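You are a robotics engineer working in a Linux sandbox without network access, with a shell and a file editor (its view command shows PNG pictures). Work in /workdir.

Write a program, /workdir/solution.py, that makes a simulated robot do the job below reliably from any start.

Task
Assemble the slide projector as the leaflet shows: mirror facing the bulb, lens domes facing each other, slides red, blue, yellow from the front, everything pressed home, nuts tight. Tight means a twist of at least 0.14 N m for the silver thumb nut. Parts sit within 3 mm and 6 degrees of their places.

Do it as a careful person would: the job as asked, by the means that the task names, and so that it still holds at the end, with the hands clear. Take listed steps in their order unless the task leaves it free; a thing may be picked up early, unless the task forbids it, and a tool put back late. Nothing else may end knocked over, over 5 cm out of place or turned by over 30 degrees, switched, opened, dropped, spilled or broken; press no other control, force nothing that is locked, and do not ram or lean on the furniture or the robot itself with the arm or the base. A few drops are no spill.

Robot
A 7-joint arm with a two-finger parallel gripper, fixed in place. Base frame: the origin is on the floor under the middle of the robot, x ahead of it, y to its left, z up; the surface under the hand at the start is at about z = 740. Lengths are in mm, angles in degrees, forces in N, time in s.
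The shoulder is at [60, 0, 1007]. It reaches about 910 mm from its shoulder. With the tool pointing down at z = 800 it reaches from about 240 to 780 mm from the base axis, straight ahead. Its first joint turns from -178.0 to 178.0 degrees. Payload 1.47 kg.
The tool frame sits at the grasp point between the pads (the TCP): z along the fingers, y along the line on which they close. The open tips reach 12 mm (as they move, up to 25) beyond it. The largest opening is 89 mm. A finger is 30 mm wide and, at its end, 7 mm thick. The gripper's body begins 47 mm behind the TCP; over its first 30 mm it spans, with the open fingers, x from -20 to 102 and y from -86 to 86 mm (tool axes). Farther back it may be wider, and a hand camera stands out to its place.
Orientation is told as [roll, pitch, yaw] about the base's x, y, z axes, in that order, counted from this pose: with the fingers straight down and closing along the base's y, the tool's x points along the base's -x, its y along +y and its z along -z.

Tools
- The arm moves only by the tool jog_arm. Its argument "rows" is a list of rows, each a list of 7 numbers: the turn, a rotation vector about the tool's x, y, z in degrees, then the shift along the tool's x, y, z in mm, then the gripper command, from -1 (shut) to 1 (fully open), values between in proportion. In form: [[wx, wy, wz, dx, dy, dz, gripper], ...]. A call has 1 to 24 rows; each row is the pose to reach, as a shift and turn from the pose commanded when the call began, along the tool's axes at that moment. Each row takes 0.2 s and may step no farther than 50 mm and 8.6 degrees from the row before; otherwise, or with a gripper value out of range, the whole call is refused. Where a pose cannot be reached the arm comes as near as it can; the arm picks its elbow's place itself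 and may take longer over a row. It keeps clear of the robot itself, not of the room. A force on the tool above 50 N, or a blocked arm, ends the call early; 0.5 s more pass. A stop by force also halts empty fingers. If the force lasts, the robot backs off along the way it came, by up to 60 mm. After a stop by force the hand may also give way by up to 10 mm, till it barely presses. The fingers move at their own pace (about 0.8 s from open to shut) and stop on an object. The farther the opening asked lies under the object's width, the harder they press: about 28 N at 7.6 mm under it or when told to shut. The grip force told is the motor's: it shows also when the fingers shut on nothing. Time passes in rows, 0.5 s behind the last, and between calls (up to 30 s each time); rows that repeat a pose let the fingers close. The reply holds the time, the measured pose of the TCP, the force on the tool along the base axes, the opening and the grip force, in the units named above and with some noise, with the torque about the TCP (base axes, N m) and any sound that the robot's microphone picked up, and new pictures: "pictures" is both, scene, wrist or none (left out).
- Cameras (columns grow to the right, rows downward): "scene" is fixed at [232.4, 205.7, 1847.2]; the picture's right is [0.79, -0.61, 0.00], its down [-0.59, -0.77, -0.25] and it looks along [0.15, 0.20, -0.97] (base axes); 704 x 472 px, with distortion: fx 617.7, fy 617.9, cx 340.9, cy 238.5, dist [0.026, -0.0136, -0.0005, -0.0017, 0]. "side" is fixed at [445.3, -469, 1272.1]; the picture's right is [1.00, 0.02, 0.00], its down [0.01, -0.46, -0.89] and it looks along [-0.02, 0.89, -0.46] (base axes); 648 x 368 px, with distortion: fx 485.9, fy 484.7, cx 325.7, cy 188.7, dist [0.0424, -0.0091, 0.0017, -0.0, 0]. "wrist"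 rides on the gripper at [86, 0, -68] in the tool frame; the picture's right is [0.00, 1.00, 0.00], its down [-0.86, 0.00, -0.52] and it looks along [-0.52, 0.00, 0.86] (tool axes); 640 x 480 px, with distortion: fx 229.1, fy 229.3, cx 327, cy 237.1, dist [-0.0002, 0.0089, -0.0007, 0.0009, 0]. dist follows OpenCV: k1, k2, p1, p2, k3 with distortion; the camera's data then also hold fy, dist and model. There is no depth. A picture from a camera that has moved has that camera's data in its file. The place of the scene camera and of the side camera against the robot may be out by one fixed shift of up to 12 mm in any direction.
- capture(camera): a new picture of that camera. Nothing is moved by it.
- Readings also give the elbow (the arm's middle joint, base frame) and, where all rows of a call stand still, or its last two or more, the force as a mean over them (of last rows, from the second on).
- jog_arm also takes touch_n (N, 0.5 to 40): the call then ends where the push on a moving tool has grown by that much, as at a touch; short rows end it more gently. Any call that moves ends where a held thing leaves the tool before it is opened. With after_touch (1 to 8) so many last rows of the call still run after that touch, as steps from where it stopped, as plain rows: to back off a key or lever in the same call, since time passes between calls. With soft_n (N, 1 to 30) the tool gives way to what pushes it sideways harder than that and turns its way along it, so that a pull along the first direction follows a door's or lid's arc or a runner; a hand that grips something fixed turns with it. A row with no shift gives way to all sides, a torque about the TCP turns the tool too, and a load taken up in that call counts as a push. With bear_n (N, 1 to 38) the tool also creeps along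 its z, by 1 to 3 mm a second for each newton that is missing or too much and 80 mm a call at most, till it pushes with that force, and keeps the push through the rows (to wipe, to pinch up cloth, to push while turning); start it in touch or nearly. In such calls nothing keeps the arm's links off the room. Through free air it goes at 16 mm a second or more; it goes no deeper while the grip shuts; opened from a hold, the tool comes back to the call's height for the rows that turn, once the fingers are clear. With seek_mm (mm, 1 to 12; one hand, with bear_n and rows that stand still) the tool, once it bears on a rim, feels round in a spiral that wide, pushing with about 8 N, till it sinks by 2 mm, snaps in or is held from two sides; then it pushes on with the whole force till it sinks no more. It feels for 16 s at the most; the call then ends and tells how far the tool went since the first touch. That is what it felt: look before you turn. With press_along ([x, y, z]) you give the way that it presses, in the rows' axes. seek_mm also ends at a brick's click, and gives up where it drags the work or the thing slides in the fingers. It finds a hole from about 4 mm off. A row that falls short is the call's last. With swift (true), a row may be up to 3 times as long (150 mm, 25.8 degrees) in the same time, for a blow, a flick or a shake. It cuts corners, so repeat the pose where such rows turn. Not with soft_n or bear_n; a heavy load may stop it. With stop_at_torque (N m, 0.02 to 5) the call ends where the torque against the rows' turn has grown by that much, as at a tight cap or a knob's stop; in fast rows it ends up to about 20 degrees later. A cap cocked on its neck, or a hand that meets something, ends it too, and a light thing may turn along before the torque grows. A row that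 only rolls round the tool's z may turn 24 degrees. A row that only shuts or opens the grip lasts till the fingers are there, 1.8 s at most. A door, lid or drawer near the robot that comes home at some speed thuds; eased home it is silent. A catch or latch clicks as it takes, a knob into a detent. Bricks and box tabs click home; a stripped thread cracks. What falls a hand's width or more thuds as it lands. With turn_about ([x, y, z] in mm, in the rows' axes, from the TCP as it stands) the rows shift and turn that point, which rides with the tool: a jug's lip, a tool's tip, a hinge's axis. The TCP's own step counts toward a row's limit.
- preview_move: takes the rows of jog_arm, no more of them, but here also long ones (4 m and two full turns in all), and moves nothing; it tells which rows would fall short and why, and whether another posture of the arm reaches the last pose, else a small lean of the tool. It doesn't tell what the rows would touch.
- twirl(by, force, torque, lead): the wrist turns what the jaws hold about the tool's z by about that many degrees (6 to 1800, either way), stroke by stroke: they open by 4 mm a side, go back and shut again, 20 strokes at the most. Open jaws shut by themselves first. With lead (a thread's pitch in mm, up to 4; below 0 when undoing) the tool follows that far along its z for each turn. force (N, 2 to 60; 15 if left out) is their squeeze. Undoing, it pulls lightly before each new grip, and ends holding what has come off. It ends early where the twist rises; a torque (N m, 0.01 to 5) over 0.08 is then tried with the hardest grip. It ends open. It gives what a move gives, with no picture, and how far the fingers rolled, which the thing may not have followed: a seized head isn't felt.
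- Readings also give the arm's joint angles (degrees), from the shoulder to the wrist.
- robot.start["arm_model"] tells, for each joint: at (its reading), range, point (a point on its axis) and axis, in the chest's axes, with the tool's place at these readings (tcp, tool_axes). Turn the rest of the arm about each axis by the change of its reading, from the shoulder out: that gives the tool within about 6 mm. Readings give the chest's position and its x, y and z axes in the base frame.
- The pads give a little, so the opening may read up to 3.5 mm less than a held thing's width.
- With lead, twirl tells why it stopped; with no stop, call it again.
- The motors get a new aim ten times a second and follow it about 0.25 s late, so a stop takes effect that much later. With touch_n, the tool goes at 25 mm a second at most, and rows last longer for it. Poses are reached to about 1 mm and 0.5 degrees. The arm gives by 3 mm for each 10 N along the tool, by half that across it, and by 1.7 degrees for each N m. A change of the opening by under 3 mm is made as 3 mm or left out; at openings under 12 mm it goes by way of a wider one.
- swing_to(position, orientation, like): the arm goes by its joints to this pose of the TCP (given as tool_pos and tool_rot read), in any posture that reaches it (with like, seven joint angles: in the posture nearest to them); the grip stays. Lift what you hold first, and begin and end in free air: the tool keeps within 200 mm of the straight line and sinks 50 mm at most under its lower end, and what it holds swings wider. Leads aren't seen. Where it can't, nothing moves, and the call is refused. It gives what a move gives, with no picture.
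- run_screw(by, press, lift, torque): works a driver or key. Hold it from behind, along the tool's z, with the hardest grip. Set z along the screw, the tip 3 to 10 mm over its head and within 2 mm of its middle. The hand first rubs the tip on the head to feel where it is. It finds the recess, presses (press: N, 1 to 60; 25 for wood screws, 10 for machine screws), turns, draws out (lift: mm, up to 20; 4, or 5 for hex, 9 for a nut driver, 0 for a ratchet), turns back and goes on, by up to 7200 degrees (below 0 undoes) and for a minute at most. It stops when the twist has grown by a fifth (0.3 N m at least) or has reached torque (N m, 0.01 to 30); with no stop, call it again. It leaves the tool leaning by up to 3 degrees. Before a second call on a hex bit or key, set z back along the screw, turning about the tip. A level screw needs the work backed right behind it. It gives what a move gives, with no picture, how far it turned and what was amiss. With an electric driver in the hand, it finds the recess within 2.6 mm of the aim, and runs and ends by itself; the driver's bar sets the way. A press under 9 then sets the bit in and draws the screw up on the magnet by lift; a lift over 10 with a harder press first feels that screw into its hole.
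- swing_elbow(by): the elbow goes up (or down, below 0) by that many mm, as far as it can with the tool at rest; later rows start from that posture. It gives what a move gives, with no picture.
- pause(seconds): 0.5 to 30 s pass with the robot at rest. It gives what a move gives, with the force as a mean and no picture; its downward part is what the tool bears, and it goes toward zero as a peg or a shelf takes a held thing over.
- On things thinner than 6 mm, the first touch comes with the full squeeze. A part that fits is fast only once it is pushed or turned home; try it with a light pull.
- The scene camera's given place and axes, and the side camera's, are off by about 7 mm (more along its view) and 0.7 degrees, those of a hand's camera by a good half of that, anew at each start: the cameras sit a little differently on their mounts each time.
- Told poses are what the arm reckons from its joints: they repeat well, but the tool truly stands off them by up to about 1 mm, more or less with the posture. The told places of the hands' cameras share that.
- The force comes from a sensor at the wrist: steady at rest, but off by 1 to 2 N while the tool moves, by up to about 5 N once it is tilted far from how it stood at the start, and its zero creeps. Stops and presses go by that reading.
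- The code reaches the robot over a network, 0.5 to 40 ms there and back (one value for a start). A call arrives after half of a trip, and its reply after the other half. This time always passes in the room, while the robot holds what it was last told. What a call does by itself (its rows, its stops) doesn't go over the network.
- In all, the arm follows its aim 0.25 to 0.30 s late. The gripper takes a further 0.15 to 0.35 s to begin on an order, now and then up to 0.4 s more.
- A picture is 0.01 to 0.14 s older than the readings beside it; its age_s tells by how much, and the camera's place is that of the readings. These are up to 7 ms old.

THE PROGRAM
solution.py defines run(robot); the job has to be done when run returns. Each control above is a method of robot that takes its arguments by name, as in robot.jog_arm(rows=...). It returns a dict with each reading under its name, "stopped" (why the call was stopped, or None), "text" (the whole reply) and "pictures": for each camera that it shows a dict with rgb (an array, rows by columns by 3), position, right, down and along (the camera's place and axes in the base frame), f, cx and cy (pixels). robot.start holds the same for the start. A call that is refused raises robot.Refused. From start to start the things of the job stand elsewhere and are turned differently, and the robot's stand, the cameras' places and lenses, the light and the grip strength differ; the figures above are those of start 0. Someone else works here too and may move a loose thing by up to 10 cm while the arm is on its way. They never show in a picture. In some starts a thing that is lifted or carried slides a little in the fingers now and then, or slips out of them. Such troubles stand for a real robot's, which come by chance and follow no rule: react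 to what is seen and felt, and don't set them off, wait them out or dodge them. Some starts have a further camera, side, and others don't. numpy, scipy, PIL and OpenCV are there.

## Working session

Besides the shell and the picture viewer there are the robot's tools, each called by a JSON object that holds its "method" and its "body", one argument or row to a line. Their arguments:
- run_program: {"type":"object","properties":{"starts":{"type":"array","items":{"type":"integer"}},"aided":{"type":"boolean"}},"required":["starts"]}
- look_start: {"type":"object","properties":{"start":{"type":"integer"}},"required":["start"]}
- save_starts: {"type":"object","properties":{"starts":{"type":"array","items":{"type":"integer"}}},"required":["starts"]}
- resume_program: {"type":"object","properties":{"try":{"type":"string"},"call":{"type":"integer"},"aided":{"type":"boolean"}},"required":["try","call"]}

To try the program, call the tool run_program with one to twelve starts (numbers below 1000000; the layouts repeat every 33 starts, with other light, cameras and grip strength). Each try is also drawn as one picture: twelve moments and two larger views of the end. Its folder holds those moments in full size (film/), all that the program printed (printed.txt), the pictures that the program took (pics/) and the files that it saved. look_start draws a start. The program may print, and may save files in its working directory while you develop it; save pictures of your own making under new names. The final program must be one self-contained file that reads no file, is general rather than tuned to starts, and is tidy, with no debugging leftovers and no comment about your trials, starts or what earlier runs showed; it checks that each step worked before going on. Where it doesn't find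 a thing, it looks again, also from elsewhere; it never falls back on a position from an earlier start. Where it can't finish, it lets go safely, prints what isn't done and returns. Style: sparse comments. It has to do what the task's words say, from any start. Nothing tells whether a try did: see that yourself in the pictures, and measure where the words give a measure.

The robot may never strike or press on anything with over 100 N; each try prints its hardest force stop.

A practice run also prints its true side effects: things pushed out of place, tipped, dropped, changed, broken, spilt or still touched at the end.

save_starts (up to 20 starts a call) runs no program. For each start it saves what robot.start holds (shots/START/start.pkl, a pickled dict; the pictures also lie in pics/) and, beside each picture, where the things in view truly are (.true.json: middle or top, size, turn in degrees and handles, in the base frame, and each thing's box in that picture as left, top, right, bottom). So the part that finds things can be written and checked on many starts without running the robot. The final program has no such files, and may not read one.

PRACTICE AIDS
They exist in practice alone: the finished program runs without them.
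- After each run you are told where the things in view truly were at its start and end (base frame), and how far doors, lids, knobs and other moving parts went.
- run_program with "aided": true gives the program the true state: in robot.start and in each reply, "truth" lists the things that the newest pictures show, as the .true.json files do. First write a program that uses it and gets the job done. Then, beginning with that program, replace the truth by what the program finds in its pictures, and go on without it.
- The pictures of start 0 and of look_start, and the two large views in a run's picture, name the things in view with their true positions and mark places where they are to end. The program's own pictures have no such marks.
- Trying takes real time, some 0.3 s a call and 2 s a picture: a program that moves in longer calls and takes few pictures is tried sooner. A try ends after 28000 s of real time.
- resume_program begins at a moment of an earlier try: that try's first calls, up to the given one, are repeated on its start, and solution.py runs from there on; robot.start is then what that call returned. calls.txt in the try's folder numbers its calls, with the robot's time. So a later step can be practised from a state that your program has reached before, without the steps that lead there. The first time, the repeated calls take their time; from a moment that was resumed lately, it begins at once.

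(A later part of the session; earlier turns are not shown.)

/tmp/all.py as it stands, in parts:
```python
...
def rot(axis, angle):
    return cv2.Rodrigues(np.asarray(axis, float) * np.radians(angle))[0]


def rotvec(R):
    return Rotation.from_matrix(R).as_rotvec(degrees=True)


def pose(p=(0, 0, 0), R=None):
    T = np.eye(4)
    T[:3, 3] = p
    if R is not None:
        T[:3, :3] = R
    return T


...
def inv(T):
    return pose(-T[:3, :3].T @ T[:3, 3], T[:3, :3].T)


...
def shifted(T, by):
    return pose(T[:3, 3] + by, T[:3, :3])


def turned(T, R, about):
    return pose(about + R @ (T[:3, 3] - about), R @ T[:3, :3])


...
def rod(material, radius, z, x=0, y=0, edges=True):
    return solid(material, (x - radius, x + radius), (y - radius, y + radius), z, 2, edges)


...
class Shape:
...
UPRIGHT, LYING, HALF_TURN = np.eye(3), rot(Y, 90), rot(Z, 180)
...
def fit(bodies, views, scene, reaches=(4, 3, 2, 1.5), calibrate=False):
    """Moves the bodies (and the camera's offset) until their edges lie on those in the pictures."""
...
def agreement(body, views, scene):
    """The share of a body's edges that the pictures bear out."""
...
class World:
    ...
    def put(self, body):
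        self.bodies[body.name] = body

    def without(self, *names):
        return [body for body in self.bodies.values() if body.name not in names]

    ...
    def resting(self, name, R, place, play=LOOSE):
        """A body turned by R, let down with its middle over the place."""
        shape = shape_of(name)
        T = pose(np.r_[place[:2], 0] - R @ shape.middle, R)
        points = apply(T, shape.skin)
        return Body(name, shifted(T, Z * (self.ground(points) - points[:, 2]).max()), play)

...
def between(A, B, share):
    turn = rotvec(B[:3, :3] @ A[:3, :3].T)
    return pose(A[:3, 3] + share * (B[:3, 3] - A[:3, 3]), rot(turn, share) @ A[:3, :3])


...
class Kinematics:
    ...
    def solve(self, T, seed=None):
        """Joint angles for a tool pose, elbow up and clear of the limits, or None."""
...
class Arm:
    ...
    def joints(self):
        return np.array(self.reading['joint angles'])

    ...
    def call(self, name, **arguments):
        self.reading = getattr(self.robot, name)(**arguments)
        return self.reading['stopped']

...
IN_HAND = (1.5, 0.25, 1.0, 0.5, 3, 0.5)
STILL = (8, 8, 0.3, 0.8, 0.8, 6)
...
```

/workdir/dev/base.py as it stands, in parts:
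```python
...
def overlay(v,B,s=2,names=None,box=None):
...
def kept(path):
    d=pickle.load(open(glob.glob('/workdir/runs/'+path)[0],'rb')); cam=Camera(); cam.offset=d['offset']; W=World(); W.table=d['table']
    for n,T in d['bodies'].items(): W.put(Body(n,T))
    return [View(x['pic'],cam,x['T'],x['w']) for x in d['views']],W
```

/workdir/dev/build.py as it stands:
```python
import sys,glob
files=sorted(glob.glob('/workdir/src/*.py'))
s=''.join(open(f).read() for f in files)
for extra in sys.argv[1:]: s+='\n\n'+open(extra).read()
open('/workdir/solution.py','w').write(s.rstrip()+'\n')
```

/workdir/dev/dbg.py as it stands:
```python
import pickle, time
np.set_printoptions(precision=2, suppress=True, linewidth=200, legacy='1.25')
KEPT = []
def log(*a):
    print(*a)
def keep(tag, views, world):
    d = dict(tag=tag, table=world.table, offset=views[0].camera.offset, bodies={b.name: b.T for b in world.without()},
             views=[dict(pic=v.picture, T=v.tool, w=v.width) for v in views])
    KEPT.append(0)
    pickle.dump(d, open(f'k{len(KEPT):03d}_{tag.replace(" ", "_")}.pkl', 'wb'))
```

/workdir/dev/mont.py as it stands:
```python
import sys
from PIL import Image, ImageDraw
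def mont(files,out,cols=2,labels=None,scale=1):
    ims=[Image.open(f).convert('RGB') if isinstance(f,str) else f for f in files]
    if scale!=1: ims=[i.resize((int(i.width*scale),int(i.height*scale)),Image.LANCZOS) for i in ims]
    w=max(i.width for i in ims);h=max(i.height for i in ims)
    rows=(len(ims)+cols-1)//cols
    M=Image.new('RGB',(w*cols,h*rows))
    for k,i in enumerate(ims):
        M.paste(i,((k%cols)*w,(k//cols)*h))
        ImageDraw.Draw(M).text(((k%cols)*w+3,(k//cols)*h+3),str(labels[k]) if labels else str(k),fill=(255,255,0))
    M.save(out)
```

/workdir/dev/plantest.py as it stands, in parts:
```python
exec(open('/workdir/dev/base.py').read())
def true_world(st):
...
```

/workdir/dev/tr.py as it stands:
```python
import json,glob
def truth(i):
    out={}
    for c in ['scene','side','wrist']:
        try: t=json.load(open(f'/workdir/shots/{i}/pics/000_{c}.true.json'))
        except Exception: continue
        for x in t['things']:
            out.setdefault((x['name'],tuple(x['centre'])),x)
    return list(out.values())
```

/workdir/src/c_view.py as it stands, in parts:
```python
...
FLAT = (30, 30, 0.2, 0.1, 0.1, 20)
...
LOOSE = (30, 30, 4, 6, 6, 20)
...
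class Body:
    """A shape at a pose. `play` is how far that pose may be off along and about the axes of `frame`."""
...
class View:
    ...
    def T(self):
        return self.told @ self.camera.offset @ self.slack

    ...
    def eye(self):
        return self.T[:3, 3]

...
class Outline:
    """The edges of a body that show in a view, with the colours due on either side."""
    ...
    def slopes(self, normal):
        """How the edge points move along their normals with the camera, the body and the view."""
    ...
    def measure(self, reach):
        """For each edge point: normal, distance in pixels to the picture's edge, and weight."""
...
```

{"method": "run_program", "body": {
  "starts": [16]
}}

```text
start 16: the program ran to its end; ended at 644 s after 275 calls; force stops 0; side effects: none; picture: runs/010_start16/film.png
truly, at the start (base frame, mm): projector bed middle [311.0, 354.0, 788.0], turned -44.0 degrees; black-framed mirror middle [-40.0, 581.0, 779.0], turned -53.0 degrees; condenser lens middle [-68.0, 619.0, 779.0], turned -53.0 degrees; condenser lens middle [-8.0, 539.0, 779.0], turned -53.0 degrees; green heat filter middle [21.0, 502.0, 779.0], turned -53.0 degrees; red lamp house middle [126.0, 746.0, 795.0], turned -76.0 degrees; cream slide carrier middle [541.0, 244.0, 770.0], turned 124.0 degrees; red glass slide middle [431.0, 120.0, 774.0], turned -45.0 degrees; blue glass slide middle [460.0, 92.0, 774.0], turned -45.0 degrees; yellow glass slide middle [403.0, 148.0, 774.0], turned -45.0 degrees; black lens barrel middle [669.0, 264.0, 765.0], turned -153.0 degrees; brass strap middle [530.0, 134.0, 761.0], turned -45.0 degrees; projector bulb middle [49.0, 464.0, 780.0], turned -53.0 degrees; black chimney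 cowl middle [19.0, 628.0, 759.0], turned 26.0 degrees; cream tilt knob middle [607.0, 59.0, 758.0], turned 141.0 degrees; silver thumb nut middle [502.0, 42.0, 755.0], turned -45.0 degrees
truly, at the end (base frame, mm): projector bed middle [312.0, 354.0, 788.0], turned -44.0 degrees; black-framed mirror middle [211.0, 450.0, 796.0], turned -44.0 degrees; condenser lens middle [264.0, 400.0, 796.0], turned -44.0 degrees; condenser lens middle [300.0, 365.0, 796.0], turned 136.0 degrees; green heat filter middle [281.0, 382.0, 796.0], turned -44.0 degrees; red lamp house middle [257.0, 408.0, 808.0], turned 136.0 degrees; cream slide carrier middle [332.0, 335.0, 781.0], turned -44.0 degrees; red glass slide middle [372.0, 377.0, 802.0], turned -44.0 degrees; blue glass slide middle [332.0, 336.0, 802.0], turned -44.0 degrees; yellow glass slide middle [292.0, 293.0, 802.0], turned -44.0 degrees; black lens barrel middle [385.0, 283.0, 795.0], turned -44.0 degrees; brass strap middle [534.0, 132.0, 761.0], turned -45.0 degrees; projector bulb middle [49.0, 464.0, 780.0], turned -53.0 degrees; black chimney cowl middle [236.0, 429.0, 847.0], turned 59.0 degrees; cream tilt knob middle [379.0, 222.0, 774.0], turned -142.0 degrees; silver thumb nut middle [405.0, 316.0, 835.0], turned 23.0 degrees
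0.5]
travel 11 [ 0.68  1.07 -1.04  0.15  0.04  0.33] [  4.  16.  48. 120. -15.  50.  14.]
aim [-0.62 -0.06 -0.11  0.13 -1.95 -0.09] [-0.61  0.53  0.01  0.   -0.   -0.52] 0.86 0.51
touch stopped in row 12: the force on the tool changed by as much as was asked; the commanded pose now lies on the row's line, as far along as the tool got [0.49 0.19 0.92] [-0.3 -0.2  0.5]
bear 3.0 None [0.69 0.49 0.72] [ 0.  -0.6  4. ]
bear 6 None [0.59 0.69 0.62] [-0.7 -1.5  6.6]
bear 9.600000000000001 None [0.79 0.79 0.42] [-1.4 -1.4 10.3]
relocate red slide [ 0.46  0.59  0.54 -0.06  0.06  0.08] [-0.39  0.84]
== blue slide 1.8 3 23 [0, 0]
travel 10 [-0.13  0.    1.52  0.37  0.14 -0.17] [-21.  -1.  34. 139.   2.  42. -34.]
relocate blue slide [-0.15 -0.21  0.01  0.3   0.32 -0.24] [0.49 0.75]
down None [-0.02  0.58 -0.28 -0.17  0.25  0.09] [ 0.   0.  -0.3]
grip 3 2.7 25.2 [ 0.   0.2 -0.3] [-0.09  0.51 -0.28 -0.17  0.25  0.09]
lift None 2.7 [ 0.1  0.1 -0.1]
travel 11 [-0.3  -0.04  0.91  0.25 -0.26  0.11] [ -8.   1.  59. 134.  -1.  46.   5.]
aim [-0.18 -0.12 -0.03  0.24 -0.6  -0.12] [ 0.79  0.45  0.01 -0.   -0.01  0.21] 0.88 0.52
touch stopped in row 12: the force on the tool changed by as much as was asked; the commanded pose now lies on the row's line, as far along as the tool got [-0.23  0.41  0.41] [ 0.1 -0.1  0.6]
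bear 3.0 None [-0.13  0.61  0.31] [-0.6 -0.7  2.7]
bear 6 None [-0.13  0.71  0.21] [-1.4 -1.7  5.4]
bear 9.600000000000001 None [-0.13  0.81  0.21] [-2.3 -2.6  8.3]
relocate blue slide [ 0.03  0.41  0.08  0.05 -0.09 -0.22] [-0.66  0.8 ]
== yellow slide 1.8 3 23 [0, 0]
travel 7 [-0.13  0.67 -0.    0.28 -0.05  0.12] [-18. -10.  41. 146.  10.  43. -30.]
relocate yellow slide [-0.4  -0.5   0.01  0.11  0.13  0.05] [1.13 0.71]
down None [-0.49  0.08  0.11  0.01  0.06  0.17] [ 0.4 -0.1 -0.1]
grip 3 2.7 24.9 [0.5 0.1 0.1] [-0.56  0.15  0.11  0.01  0.06  0.17]
lift None 2.7 [-0.2  0.1 -0.3]
travel 9 [ 0.1  -0.35  0.85 -0.04  0.13 -0.08] [ -8. -19.  60. 144.  23.  48. -13.]
aim [ 0.04 -0.03 -0.01  0.1  -0.11 -0.  ] [-0.25 -0.28 -0.   -0.   -0.01 -0.05] 0.87 0.58
touch stopped in row 12: the force on the tool changed by as much as was asked; the commanded pose now lies on the row's line, as far along as the tool got [0.21 0.2  0.26] [ 0.  -0.5  0.7]
bear 3.0 None [0.31 0.3  0.26] [ 0.  -0.5  0.3]
bear 6 None [0.31 0.2  0.16] [-2.5 -3.1  6.6]
bear 9.600000000000001 None [0.21 0.2  0.06] [-3.8 -4.7 10. ]
relocate yellow slide [ 0.16  0.53  0.24 -0.1   0.08 -0.51] [-0.03  0.8 ]
```

```bash
cd /workdir && sed -e 's/stopped in row \([0-9]*\): the force on the tool changed.*tool got/T\1/' runs/010_start16/printed.txt | grep -v -e '^travel' -e '^bear [36]' -e '^lift None' -e '^down None' | cut -c1-420 | head -95
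```

```text
camera [-0.97 -1.48 -6.82  0.02  0.3   0.18] {'leaflet': 0.15, 'optics board': 0.53, 'slides board': 0.59, 'bed': 0.47, 'house': 0.53, 'mirror': 0.69, 'lens 1': 0.63, 'lens 2': 0.52, 'filter': 0.57, 'red slide': 0.62, 'blue slide': 0.59, 'yellow slide': 0.67, 'strap': 0.59, 'barrel': 0.44, 'carrier': 0.48, 'cowl': 0.76, 'bulb': 0.22, 'knob': 0.58, 'nut 1': 0.71, 'nut 2': 0.61}
bulb no grip
== knob 2.3 27.5 47.5 [4, 0]
relocate knob [-1.66  0.43 -0.    0.06 -0.08 -0.34] [1.3 0.3]
grip 27.5 28.4 27.9 [0.  0.  0.2] [-0.67 -0.44  0.66 -0.05 -0.01  0.13]
aim [ 0.28  0.01  0.34 -0.03  1.49  0.  ] [ 0.09 -0.46 -0.03  0.    0.01 -0.02] 0.28 0.53
touch T4 [0.41 0.13 9.67] [ 0.2 -0.5 -0.1]
bear 7.5 None [0.51 0.23 9.47] [-2.5 -2.4  7.6]
bear 15 None [0.91 1.03 8.57] [-3.6 -1.6 13.4]
bear 24.0 None [0.81 1.73 5.87] [-7.9 -2.9 24.5]
relocate knob [-0.12 -1.27 -0.39  1.89 -0.47  0.  ] [0.91 0.57]
== mirror 1.9 55.8 75.8 [1, 0]
relocate mirror [ 0.05 -0.4  -0.14 -0.6  -0.34  0.53] [2.03 0.68]
grip 55.8 55.9 28.1 [-0.2  0.3  0.3] [-0.46 -0.81  0.64 -0.12  0.07 -0.09]
aim [ 0.13 -0.04  0.14  0.04 -0.23  0.1 ] [-0.34  0.85  0.04 -0.01 -0.01  0.02] 0.65 0.42
touch T4 [-0.17  0.86 27.98] [ 0.1 -0.2  1. ]
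bear 9.600000000000001 None [ 0.53  1.16 27.88] [-0.9 -1.3  7.8]
relocate mirror [ 1.25 -1.04  1.73  0.03  0.19 -0.43] [-0.29  0.51]
== lens 1 1.9 55.8 75.8 [0, 0]
relocate lens 1 [ 0.08 -0.13 -0.07 -0.21 -0.05 -0.25] [2.15 0.65]
grip 55.8 55.9 27.7 [ 0.1 -0.8  3. ] [-0.61 -0.19  0.03  0.11 -0.29  0.28]
aim [-0.43 -0.03  0.12  0.23  0.18 -0.17] [ 0.31 -0.27  0.01  0.    0.    0.09] 0.65 0.29
touch T5 [ 1.07 -0.15 26.32] [ 0.4 -0.7 -0.8]
bear 9.600000000000001 None [0.87 0.05 5.32] [ 1.  -3.4  1. ]
relocate lens 1 [ 0.82 -0.67  2.04 -0.66 -0.78 -0.22] [0.14 0.63]
== lens 2 2.0 55.8 75.8 [1, 0]
relocate lens 2 [-0.23 -0.47 -0.08 -0.07  0.22  0.21] [2.22 0.65]
grip 55.8 55.9 27.4 [0.  0.3 0.2] [-0.96 -0.88  0.37  0.3  -0.01 -0.05]
aim [ 0.37  0.05  0.22 -0.09  0.15  0.  ] [-0.14 -0.14 -0.02  0.    0.01 -0.09] 0.65 0.49
touch T13 [-0.26  0.19  2.38] [-0.7  0.6  0.4]
bear 9.600000000000001 None [0.14 0.69 2.38] [-3.5 -2.3  9.5]
relocate lens 2 [-0.35  0.5   2.15 -0.06 -0.1  -0.09] [0.5  0.69]
== filter 2.0 55.8 75.8 [0, 0]
relocate filter [-0.12 -0.35 -0.1   0.02 -0.01  0.  ] [2.2  0.63]
grip 55.8 55.9 28.1 [0.2 0.  0.6] [-0.64  0.02  0.53 -0.41  0.03  0.15]
aim [-0.01 -0.02 -0.14  0.1   0.11  0.01] [ 0.17 -0.05 -0.01  0.01  0.    0.07] 0.59 0.35
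touch T13 [-0.02 -0.31  2.52] [0.9 0.4 0.8]
bear 9.600000000000001 None [-0.02 -0.21  2.42] [ 1.  -2.3  8.3]
relocate filter [ 0.21 -0.31  2.19 -0.59 -0.71 -0.08] [0.65 0.75]
== house 3.8 76.5 88.8 [13, 15]
relocate house [ 0.37 -0.14 -0.15  0.14  0.03  0.  ] [0.23 0.67]
grip 76.5 76.8 27.7 [-0.5 -0.5  0.4] [ 0.22  0.29  0.03 -0.04 -0.16  0.2 ]
aim [-0.33 -0.07  0.23  0.08  0.01 -0.18] [ 0.36  0.82 -0.    0.01  0.   -0.36] 0.86 0.56
touch T2 [-0.22 -0.33  1.82] [-0.4 -0.6 -2.5]
bear 9.600000000000001 None [-0.52  0.07  1.62] [-2.8 -4.4  5.9]
relocate house [-0.58  0.07  1.72  0.04  0.02  0.36] [-0.39  0.62]
== cowl 2.3 41 61 [1, 0]
relocate cowl [-0.12 -0.33 -0.1   0.06  0.24  0.06] [1.97 0.78]
grip 41 41.1 28.0 [0.1 0.3 0.6] [ 0.69 -0.19 -0.03 -0.11  0.44  0.31]
aim [-0.23 -0.06  0.3   0.19 -0.51  0.  ] [-0.05  0.26  0.06 -0.01  0.02 -0.03] 0.72 0.46
touch None [-0.61  0.11 -3.55] [-0.1  0.2  0.3]
bear 7.5 None [-0.31  1.01 -5.45] [-1.1 -2.1  6.8]
bear 15 None [-0.21  1.31 -5.75] [-1.2 -4.3 13.4]
bear 24.0 None [-0.31  2.01 -7.65] [-3.2 -7.5 24.1]
relocate cowl [ 0.29  1.15 -5.59 -0.32 -0.2   0.  ] [0.68 0.62]
== barrel 1.7 68 88 [3, 0]
relocate barrel [ 0.24 -0.4   0.    0.08 -0.16 -0.18] [0.97 0.38]
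grip 68 68.0 27.5 [0.3 0.3 0.3] [-0.17 -0.73 -0.33  0.01 -0.41  0.33]
aim [ 0.28 -0.04  0.57  0.16  0.12 -0.1 ] [-0.16 -0.86 -0.01 -0.    0.01  0.46] 0.36 0.46
touch T10 [-0.44  0.13 -1.64] [-0.2 -0.5  0.3]
bear 9.600000000000001 None [-0.34  0.13 -1.74] [-2.7 -2.5  7. ]
relocate barrel [-0.39 -0.29 -1.23  0.12  0.13 -0.27] [-0.05  0.62]
== strap 2.2 22 42 [0, 0]
relocate strap [ 0.12 -0.68 -0.02 -0.02  0.02  0.11] [2.09 0.65]
grip 22 0.0 21.8 [-1.1  1.4  2.9] [ 0.74 -0.81 -0.47 -0.07  0.12 -0.08]
strap missed
== nut 1 2.9 21.6 41.6 [3, 0]
relocate nut 1 [-0.37 -0.04 -0.02 -0.08 -0.07  0.06] [0.81 0.65]
grip 21.6 21.9 27.9 [-0.2 -0.1  0.1] [ 0.1   0.15  0.13  0.11  0.18 -0.32]
aim [-0.73 -0.06 -0.3   0.06 -0.1   0.  ] [-0.46 -0.44  0.   -0.01 -0.   -0.07] 0.56 0.48
touch T4 [0.05 0.23 9.82] [-0.6 -0.1  0.1]
bear 2.0 None [0.05 0.23 9.72] [-1.1 -0.5  2.4]
bear 4 None [-0.45 -0.17  7.82] [-0.2  0.   0.1]
t: 435.1
tool_pos: [405.3, 315.8, 857.5]
tool_rot: [0.5, 0.2, 66.2]
contact_force: [-0.3, 0.0, -0.1]
mean force: [-0.1, 0.01, 0.22]
wrist_torque: [-0.01, -0.05, 0.01]
grip_width: 32.8
finger_force: 0.1
joint angles: [38.0, 8.4, 4.4, 126.0, -0.4, 46.0, 156.4]
elbow: [131.9, 61.1, 1289.0]
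chest position: [0.1, 0.0, 1007.0]
chest axes: [[1.0, 0.0, 0.0], [0.0, 1.0, 0.0], [0.0, 0.0, 1.0]]
fingers rolle [ 0.15 -0.17  3.52]
relocate nut 1 [ 0.83  1.54  1.4   0.68 -0.45  0.  ] [0.38 0.56]
== nut 2 2.8 21.6 41.6 [1, 0]
relocate nut 2 [-0.61 -0.08  0.   -0.03  0.1  -0.02] [0.79 0.57]
grip 21.6 21.9 27.9 [-0.1 -0.1  0.4] [-0.3  -0.4   0.64 -0.06 -0.01  0.01]
aim [ 0.37  0.02 -0.03 -0.04 -1.46 -0.  ] [ 0.2   0.6  -0.01  0.01  0.   -0.1 ] 0.51 0.51
touch T4 [ 0.03 -0.43  8.97] [-0.4 -0.6 -0.2]
bear 2.0 None [-0.17 -0.63  5.37] [-1.5 -2.2 -0.6]
bear 4 None [-0.17 -0.63  5.37] [-3.6 -4.   3.8]
t: 523.2
```

View /workdir/runs/010_start16/film.png

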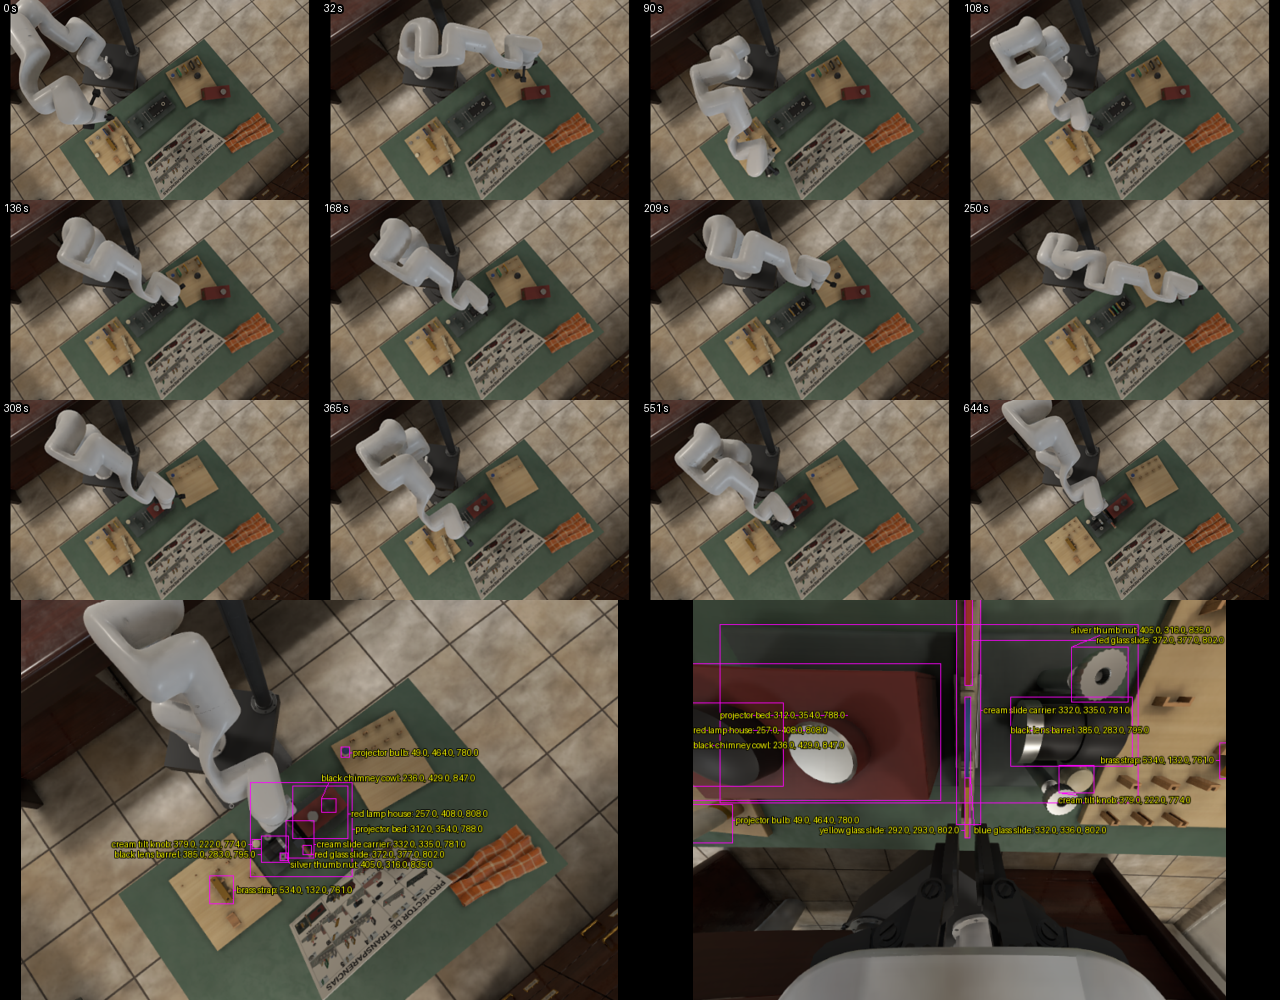

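```bash
cd /workdir && ls runs/010_start16 | tr '\n' ' '; grep -n -i twirl runs/010_start16/calls.txt; sed -n '20,24p' runs/010_start16/calls.txt | cut -c1-200; cat > /tmp/v.py <<'E'
exec(open('/workdir/dev/base.py').read())
ims=[]
for f,n in (('k002','knob'),('k003','knob'),('k004','knob'),('k006','mirror'),('k009','lens 1'),('*_barrel_aim','barrel'),('*_nut_1_aim','nut 1'),('*_cowl_aim','cowl')):
    V,W=kept(f'010_start16/{f}*'); ims.append(overlay(V[0],W.without(),3,[n],(400,400)))
V,W=kept('010_start16/k001*'); print(W['bulb'].T)
W.put(Body('bulb',W['optics board'].T@pose((102,-85,11))))
for k in (2,3,8,4): ims.append(overlay(V[k],W.without(),5,['bulb'],(400,400)))
mont(ims,'/tmp/m.png',4)
E
python3 /tmp/v.py
```

```text
calls.txt film film.png k001_survey.pkl k002_knob.pkl k003_knob_aim.pkl k004_knob.pkl k005_mirror.pkl k006_mirror_aim.pkl k007_mirror.pkl k008_lens_1.pkl k009_lens_1_aim.pkl k010_lens_1.pkl k011_lens_2.pkl k012_lens_2_aim.pkl k013_lens_2.pkl k014_filter.pkl k015_filter_aim.pkl k016_filter.pkl k017_house.pkl k018_house_aim.pkl k019_house.pkl k020_cowl.pkl k021_cowl_aim.pkl k022_cowl.pkl k023_barrel.pkl k024_barrel_aim.pkl k025_barrel.pkl k026_strap.pkl k027_nut_1.pkl k028_nut_1_aim.pkl k029_nut_1.pkl k030_nut_2.pkl k031_nut_2_aim.pkl k032_nut_2.pkl k033_carrier.pkl k034_carrier_aim.pkl k035_carrier.pkl k036_red_slide.pkl k037_red_slide_aim.pkl k038_red_slide.pkl k039_blue_slide.pkl k040_blue_slide_aim.pkl k041_blue_slide.pkl k042_yellow_slide.pkl k043_yellow_slide_aim.pkl k044_yellow_slide.pkl pics printed.txt solution.py 185:185 435.1 s twirl
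203:203 523.2 s twirl
20 53.6 s jog_arm
21 54.4 s jog_arm
22 89.7 s jog_arm
23 91.9 s jog_arm
24 92.6 s jog_arm
[[ -0.03  -0.88  -0.47 310.19]
 [  0.06  -0.47   0.88 926.94]
 [ -1.     0.     0.07 747.37]
 [  0.     0.     0.     1.  ]]
```

View /tmp/m.png

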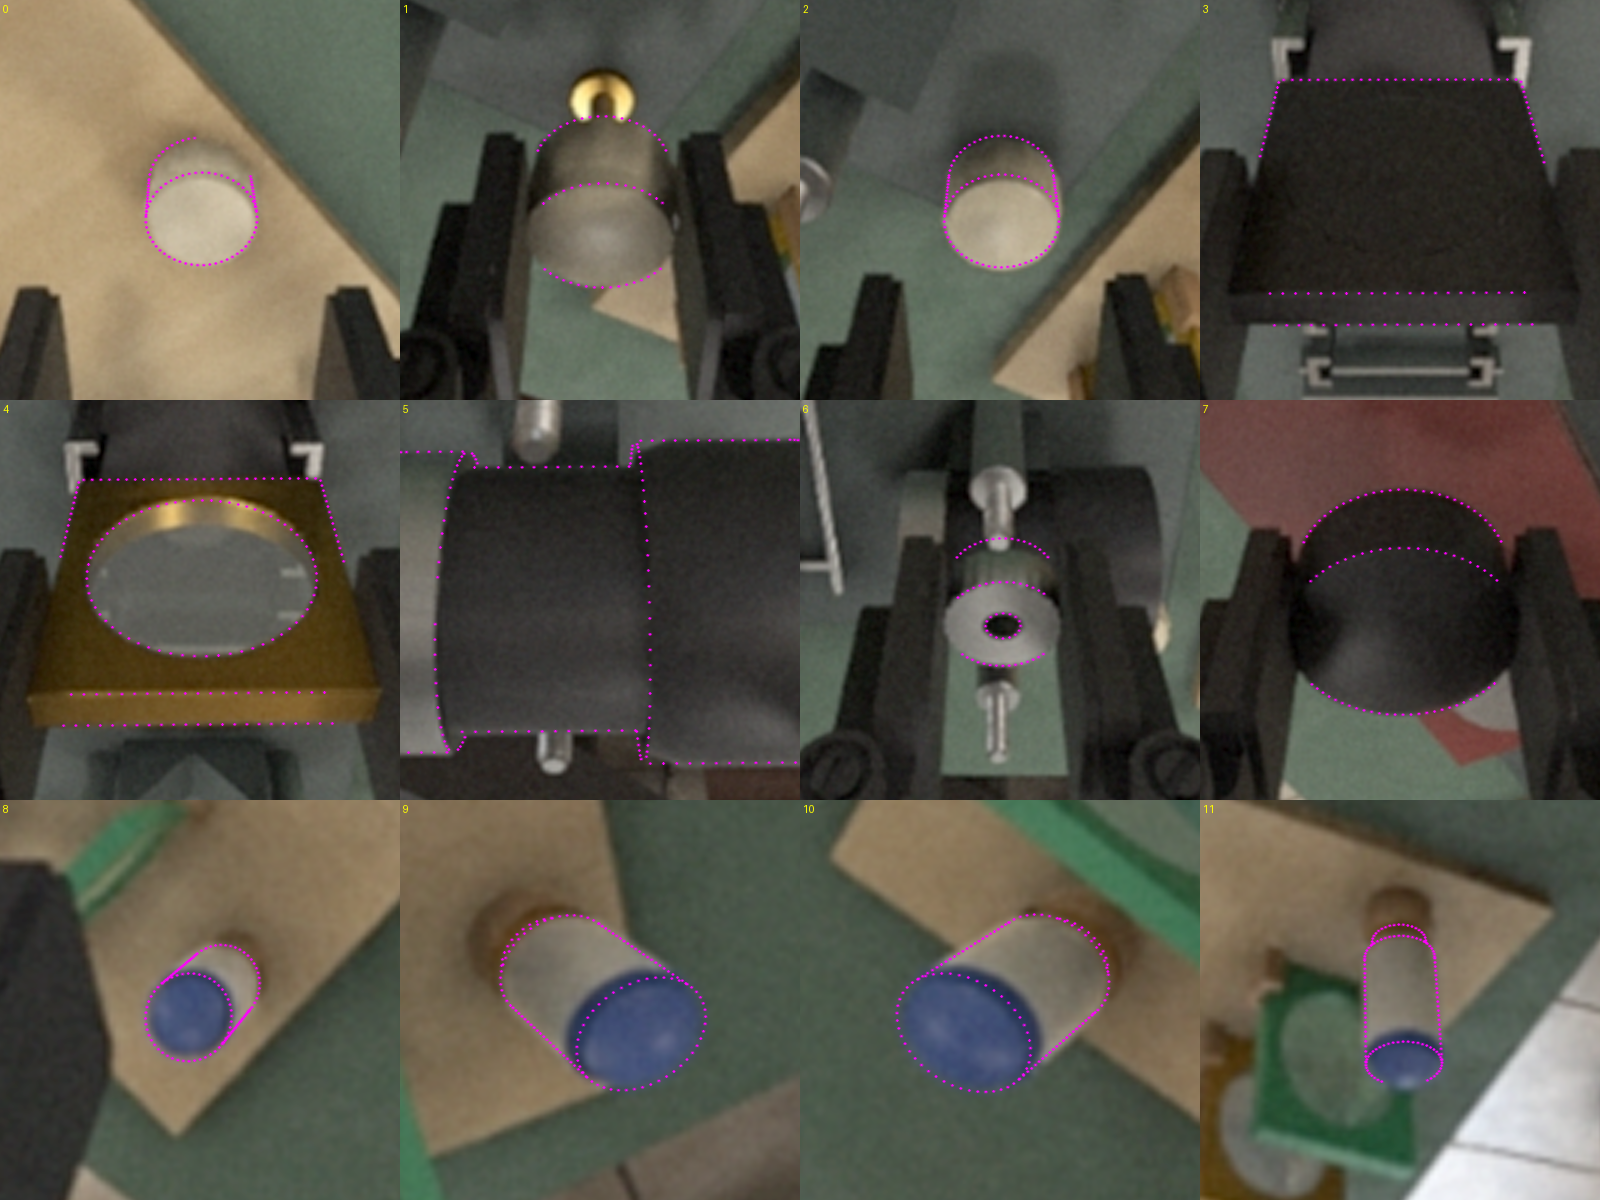

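```bash
cd /workdir && cat > /tmp/x.py <<'E'
def run(robot):
    arm=Arm(robot); C=[arm.T]
    def go(T,n=1,still=0,**o):
        path=[between(C[0],T,k/n) for k in range(1,n+1)]+[T]*still
        rows=[[*rotvec((inv(C[0])@P)[:3,:3]),*(inv(C[0])@P)[:3,3],1.0] for P in path]
        t=arm.reading['t']; st=arm.call('jog_arm',rows=[[float(x) for x in r] for r in rows],**o); C[0]=T
        print(n,still,list(o),np.r_[arm.T[:3,3]-T[:3,3],rotvec(arm.T[:3,:3]@T[:3,:3].T)],round(arm.reading['t']-t,1),arm.joints.round(1)[:4])
    T=arm.T
    go(T);go(T,1,4)
    A=shifted(T,np.array([60,-80,-20.])); go(A,3); go(A); go(A,1,4)
    B=shifted(A,-40*Z); go(B,1); go(B); go(A,1,2); go(B,13); go(B)
    go(A,1,2); go(B,13,touch_n=5); go(B)
    for d in (0.3,0.6,0.9,1.2,0.6,0): go(shifted(B,d*X))
    D=turned(shifted(A,np.array([-100,100,0])),rot(Z,60),A[:3,3]); go(D,12); go(D); go(D,1,4)
    go(shifted(D,-40*Z),4); go(shifted(D,-40*Z)); go(D,4)
    print(arm.reading['text'][-300:])
    print(os.getcwd(),os.path.exists('/workdir/runs/010_start16/k001_survey.pkl'))
import os
E
python3 dev/build.py dev/dbg.py /tmp/x.py
```

```text
(no output)
```

{"method": "resume_program", "body": {
  "try": "010_start16",
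  "call": 21
}}

```text
start 16: the program ran to its end; ended at 85 s after 25 calls; force stops 0; side effects: none; picture: runs/011_start16/film.png
truly, at the start (base frame, mm): projector bed middle [311.0, 354.0, 788.0], turned -44.0 degrees; black-framed mirror middle [-40.0, 581.0, 779.0], turned -53.0 degrees; condenser lens middle [-68.0, 619.0, 779.0], turned -53.0 degrees; condenser lens middle [-8.0, 539.0, 779.0], turned -53.0 degrees; green heat filter middle [21.0, 502.0, 779.0], turned -53.0 degrees; red lamp house middle [126.0, 746.0, 795.0], turned -76.0 degrees; cream slide carrier middle [541.0, 244.0, 770.0], turned 124.0 degrees; red glass slide middle [431.0, 120.0, 774.0], turned -45.0 degrees; blue glass slide middle [460.0, 92.0, 774.0], turned -45.0 degrees; yellow glass slide middle [403.0, 148.0, 774.0], turned -45.0 degrees; black lens barrel middle [669.0, 264.0, 765.0], turned -153.0 degrees; brass strap middle [530.0, 134.0, 761.0], turned -45.0 degrees; projector bulb middle [49.0, 464.0, 780.0], turned -53.0 degrees; black chimney cowl middle [19.0, 628.0, 759.0], turned 26.0 degrees; cream tilt knob middle [607.0, 59.0, 758.0], turned 141.0 degrees; silver thumb nut middle [502.0, 42.0, 755.0], turned -45.0 degrees
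truly, at the end (base frame, mm): projector bed middle [311.0, 354.0, 788.0], turned -44.0 degrees; black-framed mirror middle [-40.0, 581.0, 779.0], turned -53.0 degrees; condenser lens middle [-68.0, 619.0, 779.0], turned -53.0 degrees; condenser lens middle [-8.0, 539.0, 779.0], turned -53.0 degrees; green heat filter middle [21.0, 502.0, 779.0], turned -53.0 degrees; red lamp house middle [126.0, 746.0, 795.0], turned -76.0 degrees; cream slide carrier middle [541.0, 244.0, 770.0], turned 124.0 degrees; red glass slide middle [431.0, 120.0, 774.0], turned -45.0 degrees; blue glass slide middle [460.0, 92.0, 774.0], turned -45.0 degrees; yellow glass slide middle [403.0, 148.0, 774.0], turned -45.0 degrees; black lens barrel middle [669.0, 264.0, 765.0], turned -153.0 degrees; brass strap middle [530.0, 134.0, 761.0], turned -45.0 degrees; projector bulb middle [49.0, 464.0, 780.0], turned -53.0 degrees; black chimney cowl middle [19.0, 628.0, 759.0], turned 26.0 degrees; cream tilt knob middle [607.0, 59.0, 758.0], turned 141.0 degrees; silver thumb nut middle [502.0, 42.0, 755.0], turned -45.0 degrees
1 0 [] [ 0.   0.  -0.1  0.   0.   0. ] 0.8 [72.4 26.  19.5 90. ]
1 4 [] [0. 0. 0. 0. 0. 0.] 1.5 [72.4 26.  19.5 90. ]
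3 0 [] [ 0.    0.3  -0.3   0.1  -0.02  0.  ] 1.2 [ 63.1  12.6  19.2 111.9]
1 0 [] [ 0.2  0.7 -0.2  0.   0.   0. ] 0.7 [ 63.1  12.8  19.1 111.7]
1 4 [] [ 0.2  0.7 -0.2  0.   0.   0. ] 1.6 [ 63.1  12.8  19.1 111.7]
1 0 [] [0.2 0.9 1.2 0.  0.  0. ] 0.7 [ 63.2  15.9  19.  114.4]
1 0 [] [0.  0.2 0.2 0.  0.  0. ] 0.8 [ 63.2  15.9  19.  114.5]
1 2 [] [0.5 0.4 0.4 0.  0.  0. ] 1.1 [ 62.4  12.7  19.9 111.7]
13 0 [] [ 0.1   0.6   0.2  -0.1   0.02 -0.  ] 3.2 [ 65.6  15.9  16.4 114.4]
1 0 [] [-0.1  0.2  0.4  0.   0.   0. ] 0.8 [ 65.6  15.7  16.5 114.5]
1 2 [] [0.3 0.3 0.4 0.  0.  0. ] 1.1 [ 64.8  12.5  17.3 111.7]
13 0 ['touch_n'] [ 0.2   0.3  -0.4  -0.1   0.02 -0.  ] 3.1 [ 64.9  15.8  17.2 114.6]
1 0 [] [0.  0.1 0.2 0.  0.  0. ] 0.8 [ 64.9  15.8  17.2 114.6]
1 0 [] [-0.3  0.1  0.1  0.   0.   0. ] 0.8 [ 64.9  15.8  17.2 114.6]
1 0 [] [0.8 0.5 0.2 0.  0.  0. ] 0.7 [ 64.8  15.8  17.2 114.5]
1 0 [] [0.4 0.5 0.2 0.  0.  0. ] 0.8 [ 64.8  15.9  17.2 114.5]
1 0 [] [0.1 0.5 0.2 0.  0.  0. ] 0.7 [ 64.8  15.8  17.2 114.5]
1 0 [] [0.7 0.5 0.2 0.  0.  0. ] 0.8 [ 64.8  15.8  17.2 114.5]
1 0 [] [ 0.1  0.1 -0.1  0.   0.   0. ] 0.7 [ 64.9  15.8  17.2 114.6]
12 0 [] [ 0.4  -0.7   0.6   0.06  0.08  0.2 ] 3.0 [ 66.2   5.2  31.  121.5]
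1 0 [] [ 0.7  -0.6   0.5   0.06  0.08  0.1 ] 0.7 [ 66.2   5.2  31.  121.5]
1 4 [] [ 0.8  -0.6   0.5   0.06  0.08  0.1 ] 1.6 [ 66.2   5.2  31.  121.5]
4 0 [] [-0.6  -0.3   0.7  -0.01  0.14  0.1 ] 1.4 [ 66.6   9.3  30.8 124.2]
1 0 [] [-0.4  -0.4   0.9   0.06  0.08  0.1 ] 0.7 [ 66.6   9.3  30.9 124.2]
4 0 [] [-0.1   0.1   0.8   0.13  0.15  0.1 ] 1.4 [ 65.6   5.3  31.7 121.4]
e: [0.04, -0.02, 0.0]
grip_width: 88.7
finger_force: 0.1
joint angles: [65.6, 5.3, 31.7, 121.4, -3.4, 53.6, -131.6]
elbow: [64.1, 77.0, 1294.9]
joints allow a turn about the tool's z of: [310.0, -40.0]
chest position: [0.1, 0.0, 1007.0]
chest axes: [[1.0, 0.0, 0.0], [0.0, 1.0, 0.0], [0.0, 0.0, 1.0]]
/workdir/runs/011_start16 True
```

```bash
cd /workdir && cat > /tmp/v.py <<'E'
exec(open('/workdir/dev/base.py').read())
from scipy.optimize import minimize
V,W=kept('010_start16/k001*'); W.put(Body('bulb',W['optics board'].T@pose((102,-85,11)))); fit(W.without('leaflet','house'),V,W.without(),(2,1.5),True)
def dims(name,make,x0,groups):
    x=np.array(x0,float)
    for it in range(6):
        S=make(*x); D=[make(*(x+0.01*e)) for e in np.eye(len(x))]; H=np.eye(len(x))*0.3; g=np.zeros(len(x)); A=[]
        for Vs,Wd,play,frame in groups:
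            b=Body(name,Wd[name].T,play,frame,S); fit([b],Vs,Wd.without(name),(3,2)); Wd.put(b); A.append(agreement(b,Vs,Wd.without()))
            Js=[];ms=[];ws=[]
            for v in Vs:
                o=Outline(b,v,Wd.without())
                if len(o.points)<4: continue
                n,m,w=o.measure(2); J=o.slopes(n)[:,6:12]; gb=J[:,:3]@b.frame[:3,:3].T@b.T[:3,:3]
                xi=(o.points-S.centre[o.owner])/S.half[o.owner]
                Jd=np.array([(((d.centre-S.centre)[o.owner]+(d.half-S.half)[o.owner]*xi)*100*gb).sum(1) for d in D]).T
                Js.append(np.c_[Jd,J]); ms.append(m); ws.append(w/(1+m*m))
            J=np.concatenate(Js); m=np.concatenate(ms); w=np.concatenate(ws); k=len(x)
            F=J.T@(J*w[:,None])+np.diag(np.r_[np.zeros(k),b.play**-2]); f=J.T@(w*m); f[k:]-=b.change*b.play**-2
            K=F[:k,k:]@np.linalg.inv(F[k:,k:]); H+=F[:k,:k]-K@F[k:,:k]; g+=f[:k]-K@f[k:]
        x+=np.linalg.solve(H,g)
    print(name,x,np.array(A))
V2,W2=kept('010_start16/k002*'); W.put(W.resting('knob',UPRIGHT,W['knob'].middle)); W2.put(W['knob'])
dims('knob',lambda r,h:Shape([rod('cream',r,(0,h))],1.5),(13.6,18),[(V,W,FLAT,None),(V2,W2,FLAT,None)])
dims('bulb',lambda r,a,b,c:Shape([rod('brass',6,(0,11.5)),rod('brass',9,(11.5,a)),rod('cream',r,(a,b)),rod('blue',r+.05,(b,c)),rod('blue',7,(c,57),edges=False)],1.5),(11.6,17.5,48,53),[(V,W,FLAT,None)])
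V3,W3=kept('010_start16/k027*'); W.put(W.resting('nut 1',UPRIGHT,W['nut 1'].middle)); W3.put(W['nut 1'])
dims('nut 1',lambda r,h,q:Shape([rod('steel',r,(0,h)),rod('hole',q,(h,h+.05))],1.2),(10.6,12,3.2),[(V,W,FLAT,None),(V3,W3,FLAT,None)])
V4,W4=kept('010_start16/k023*'); V5,W5=kept('010_start16/k024*')
dims('barrel',lambda r1,r2,r3,a,b,l:Shape([rod('steel',r1,(-l,a)),rod('black',r2,(a,b)),rod('black',r3,(b,l))],2),(23.4,20.7,25.1,-22.4,6.3,34),[(V,W,LOOSE,None),(V4,W4,STILL,None),(V5,W5,IN_HAND,V5[0].tool)])
ims=[]
V6,W6=kept('010_start16/k025*'); ims.append(overlay(V6[0],W6.without(),3,['barrel'],(500,400)))
ims.append(overlay(V4[0],W4.without(),3,['barrel'],(500,400)))
V6,W6=kept('010_start16/k017*'); ims.append(overlay(V6[0],W6.without(),1.2,['house'],(500,400)))
V6,W6=kept('010_start16/k034*'); ims.append(overlay(V6[0],W6.without(),1.2,['carrier'],(500,400)))
V6,W6=kept('010_start16/k037*'); ims.append(overlay(V6[0],W6.without(),2,['carrier','red slide'],(500,400)))
V6,W6=kept('010_start16/k012*'); ims.append(overlay(V6[0],W6.without(),2,['lens 2'],(500,400)))
mont(ims,'/tmp/m.png',3)
E
python3 /tmp/v.py; grep -A8 -e '== carrier' runs/010_start16/printed.txt | sed -e 's/stopped in row \([0-9]*\): the force on the tool changed.*tool got/T\1/' | cut -c1-150
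```

```text
knob [12.74 18.37] [0.61 0.38]
bulb [11.69 17.88 49.74 49.87] [0.61]
nut 1 [10.36 12.74  2.99] [0.66 0.55]
barrel [ 23.3   20.41  24.86 -22.53   6.58  34.28] [0.45 0.39 0.36]
== carrier 2.0 73.6 88.8 [0, 0]
travel 11 [ 0.78 -0.66 -0.3   0.07 -0.04  0.19] [  6.  24.  22. 110. -12.  48.  91.]
relocate carrier [ 0.04 -0.09  0.09 -0.16  0.04  0.04] [0.59 0.49]
down None [-0.23  0.9   0.79 -0.21  0.25  0.04] [-0.2 -0.1 -0.2]
grip 73.6 73.6 27.6 [ 0.  -0.1  0.1] [-0.34  0.71  0.49 -0.21  0.25  0.04]
lift None 73.6 [-0.2  0.2 -0.6]
travel 35 [-0.52 -0.23 -1.08  0.29 -0.07  0.13] [  4.   9.  47. 136. -11.  39. -77.]
aim [ 0.01  0.05 -0.24  0.06  0.19 -0.14] [-0.96 -0.66  0.    0.   -0.    0.89] 0.53 0.47
touch T8 [ 0.7  -0.03  1.82] [ 0.3  0.1 -0.2]
```

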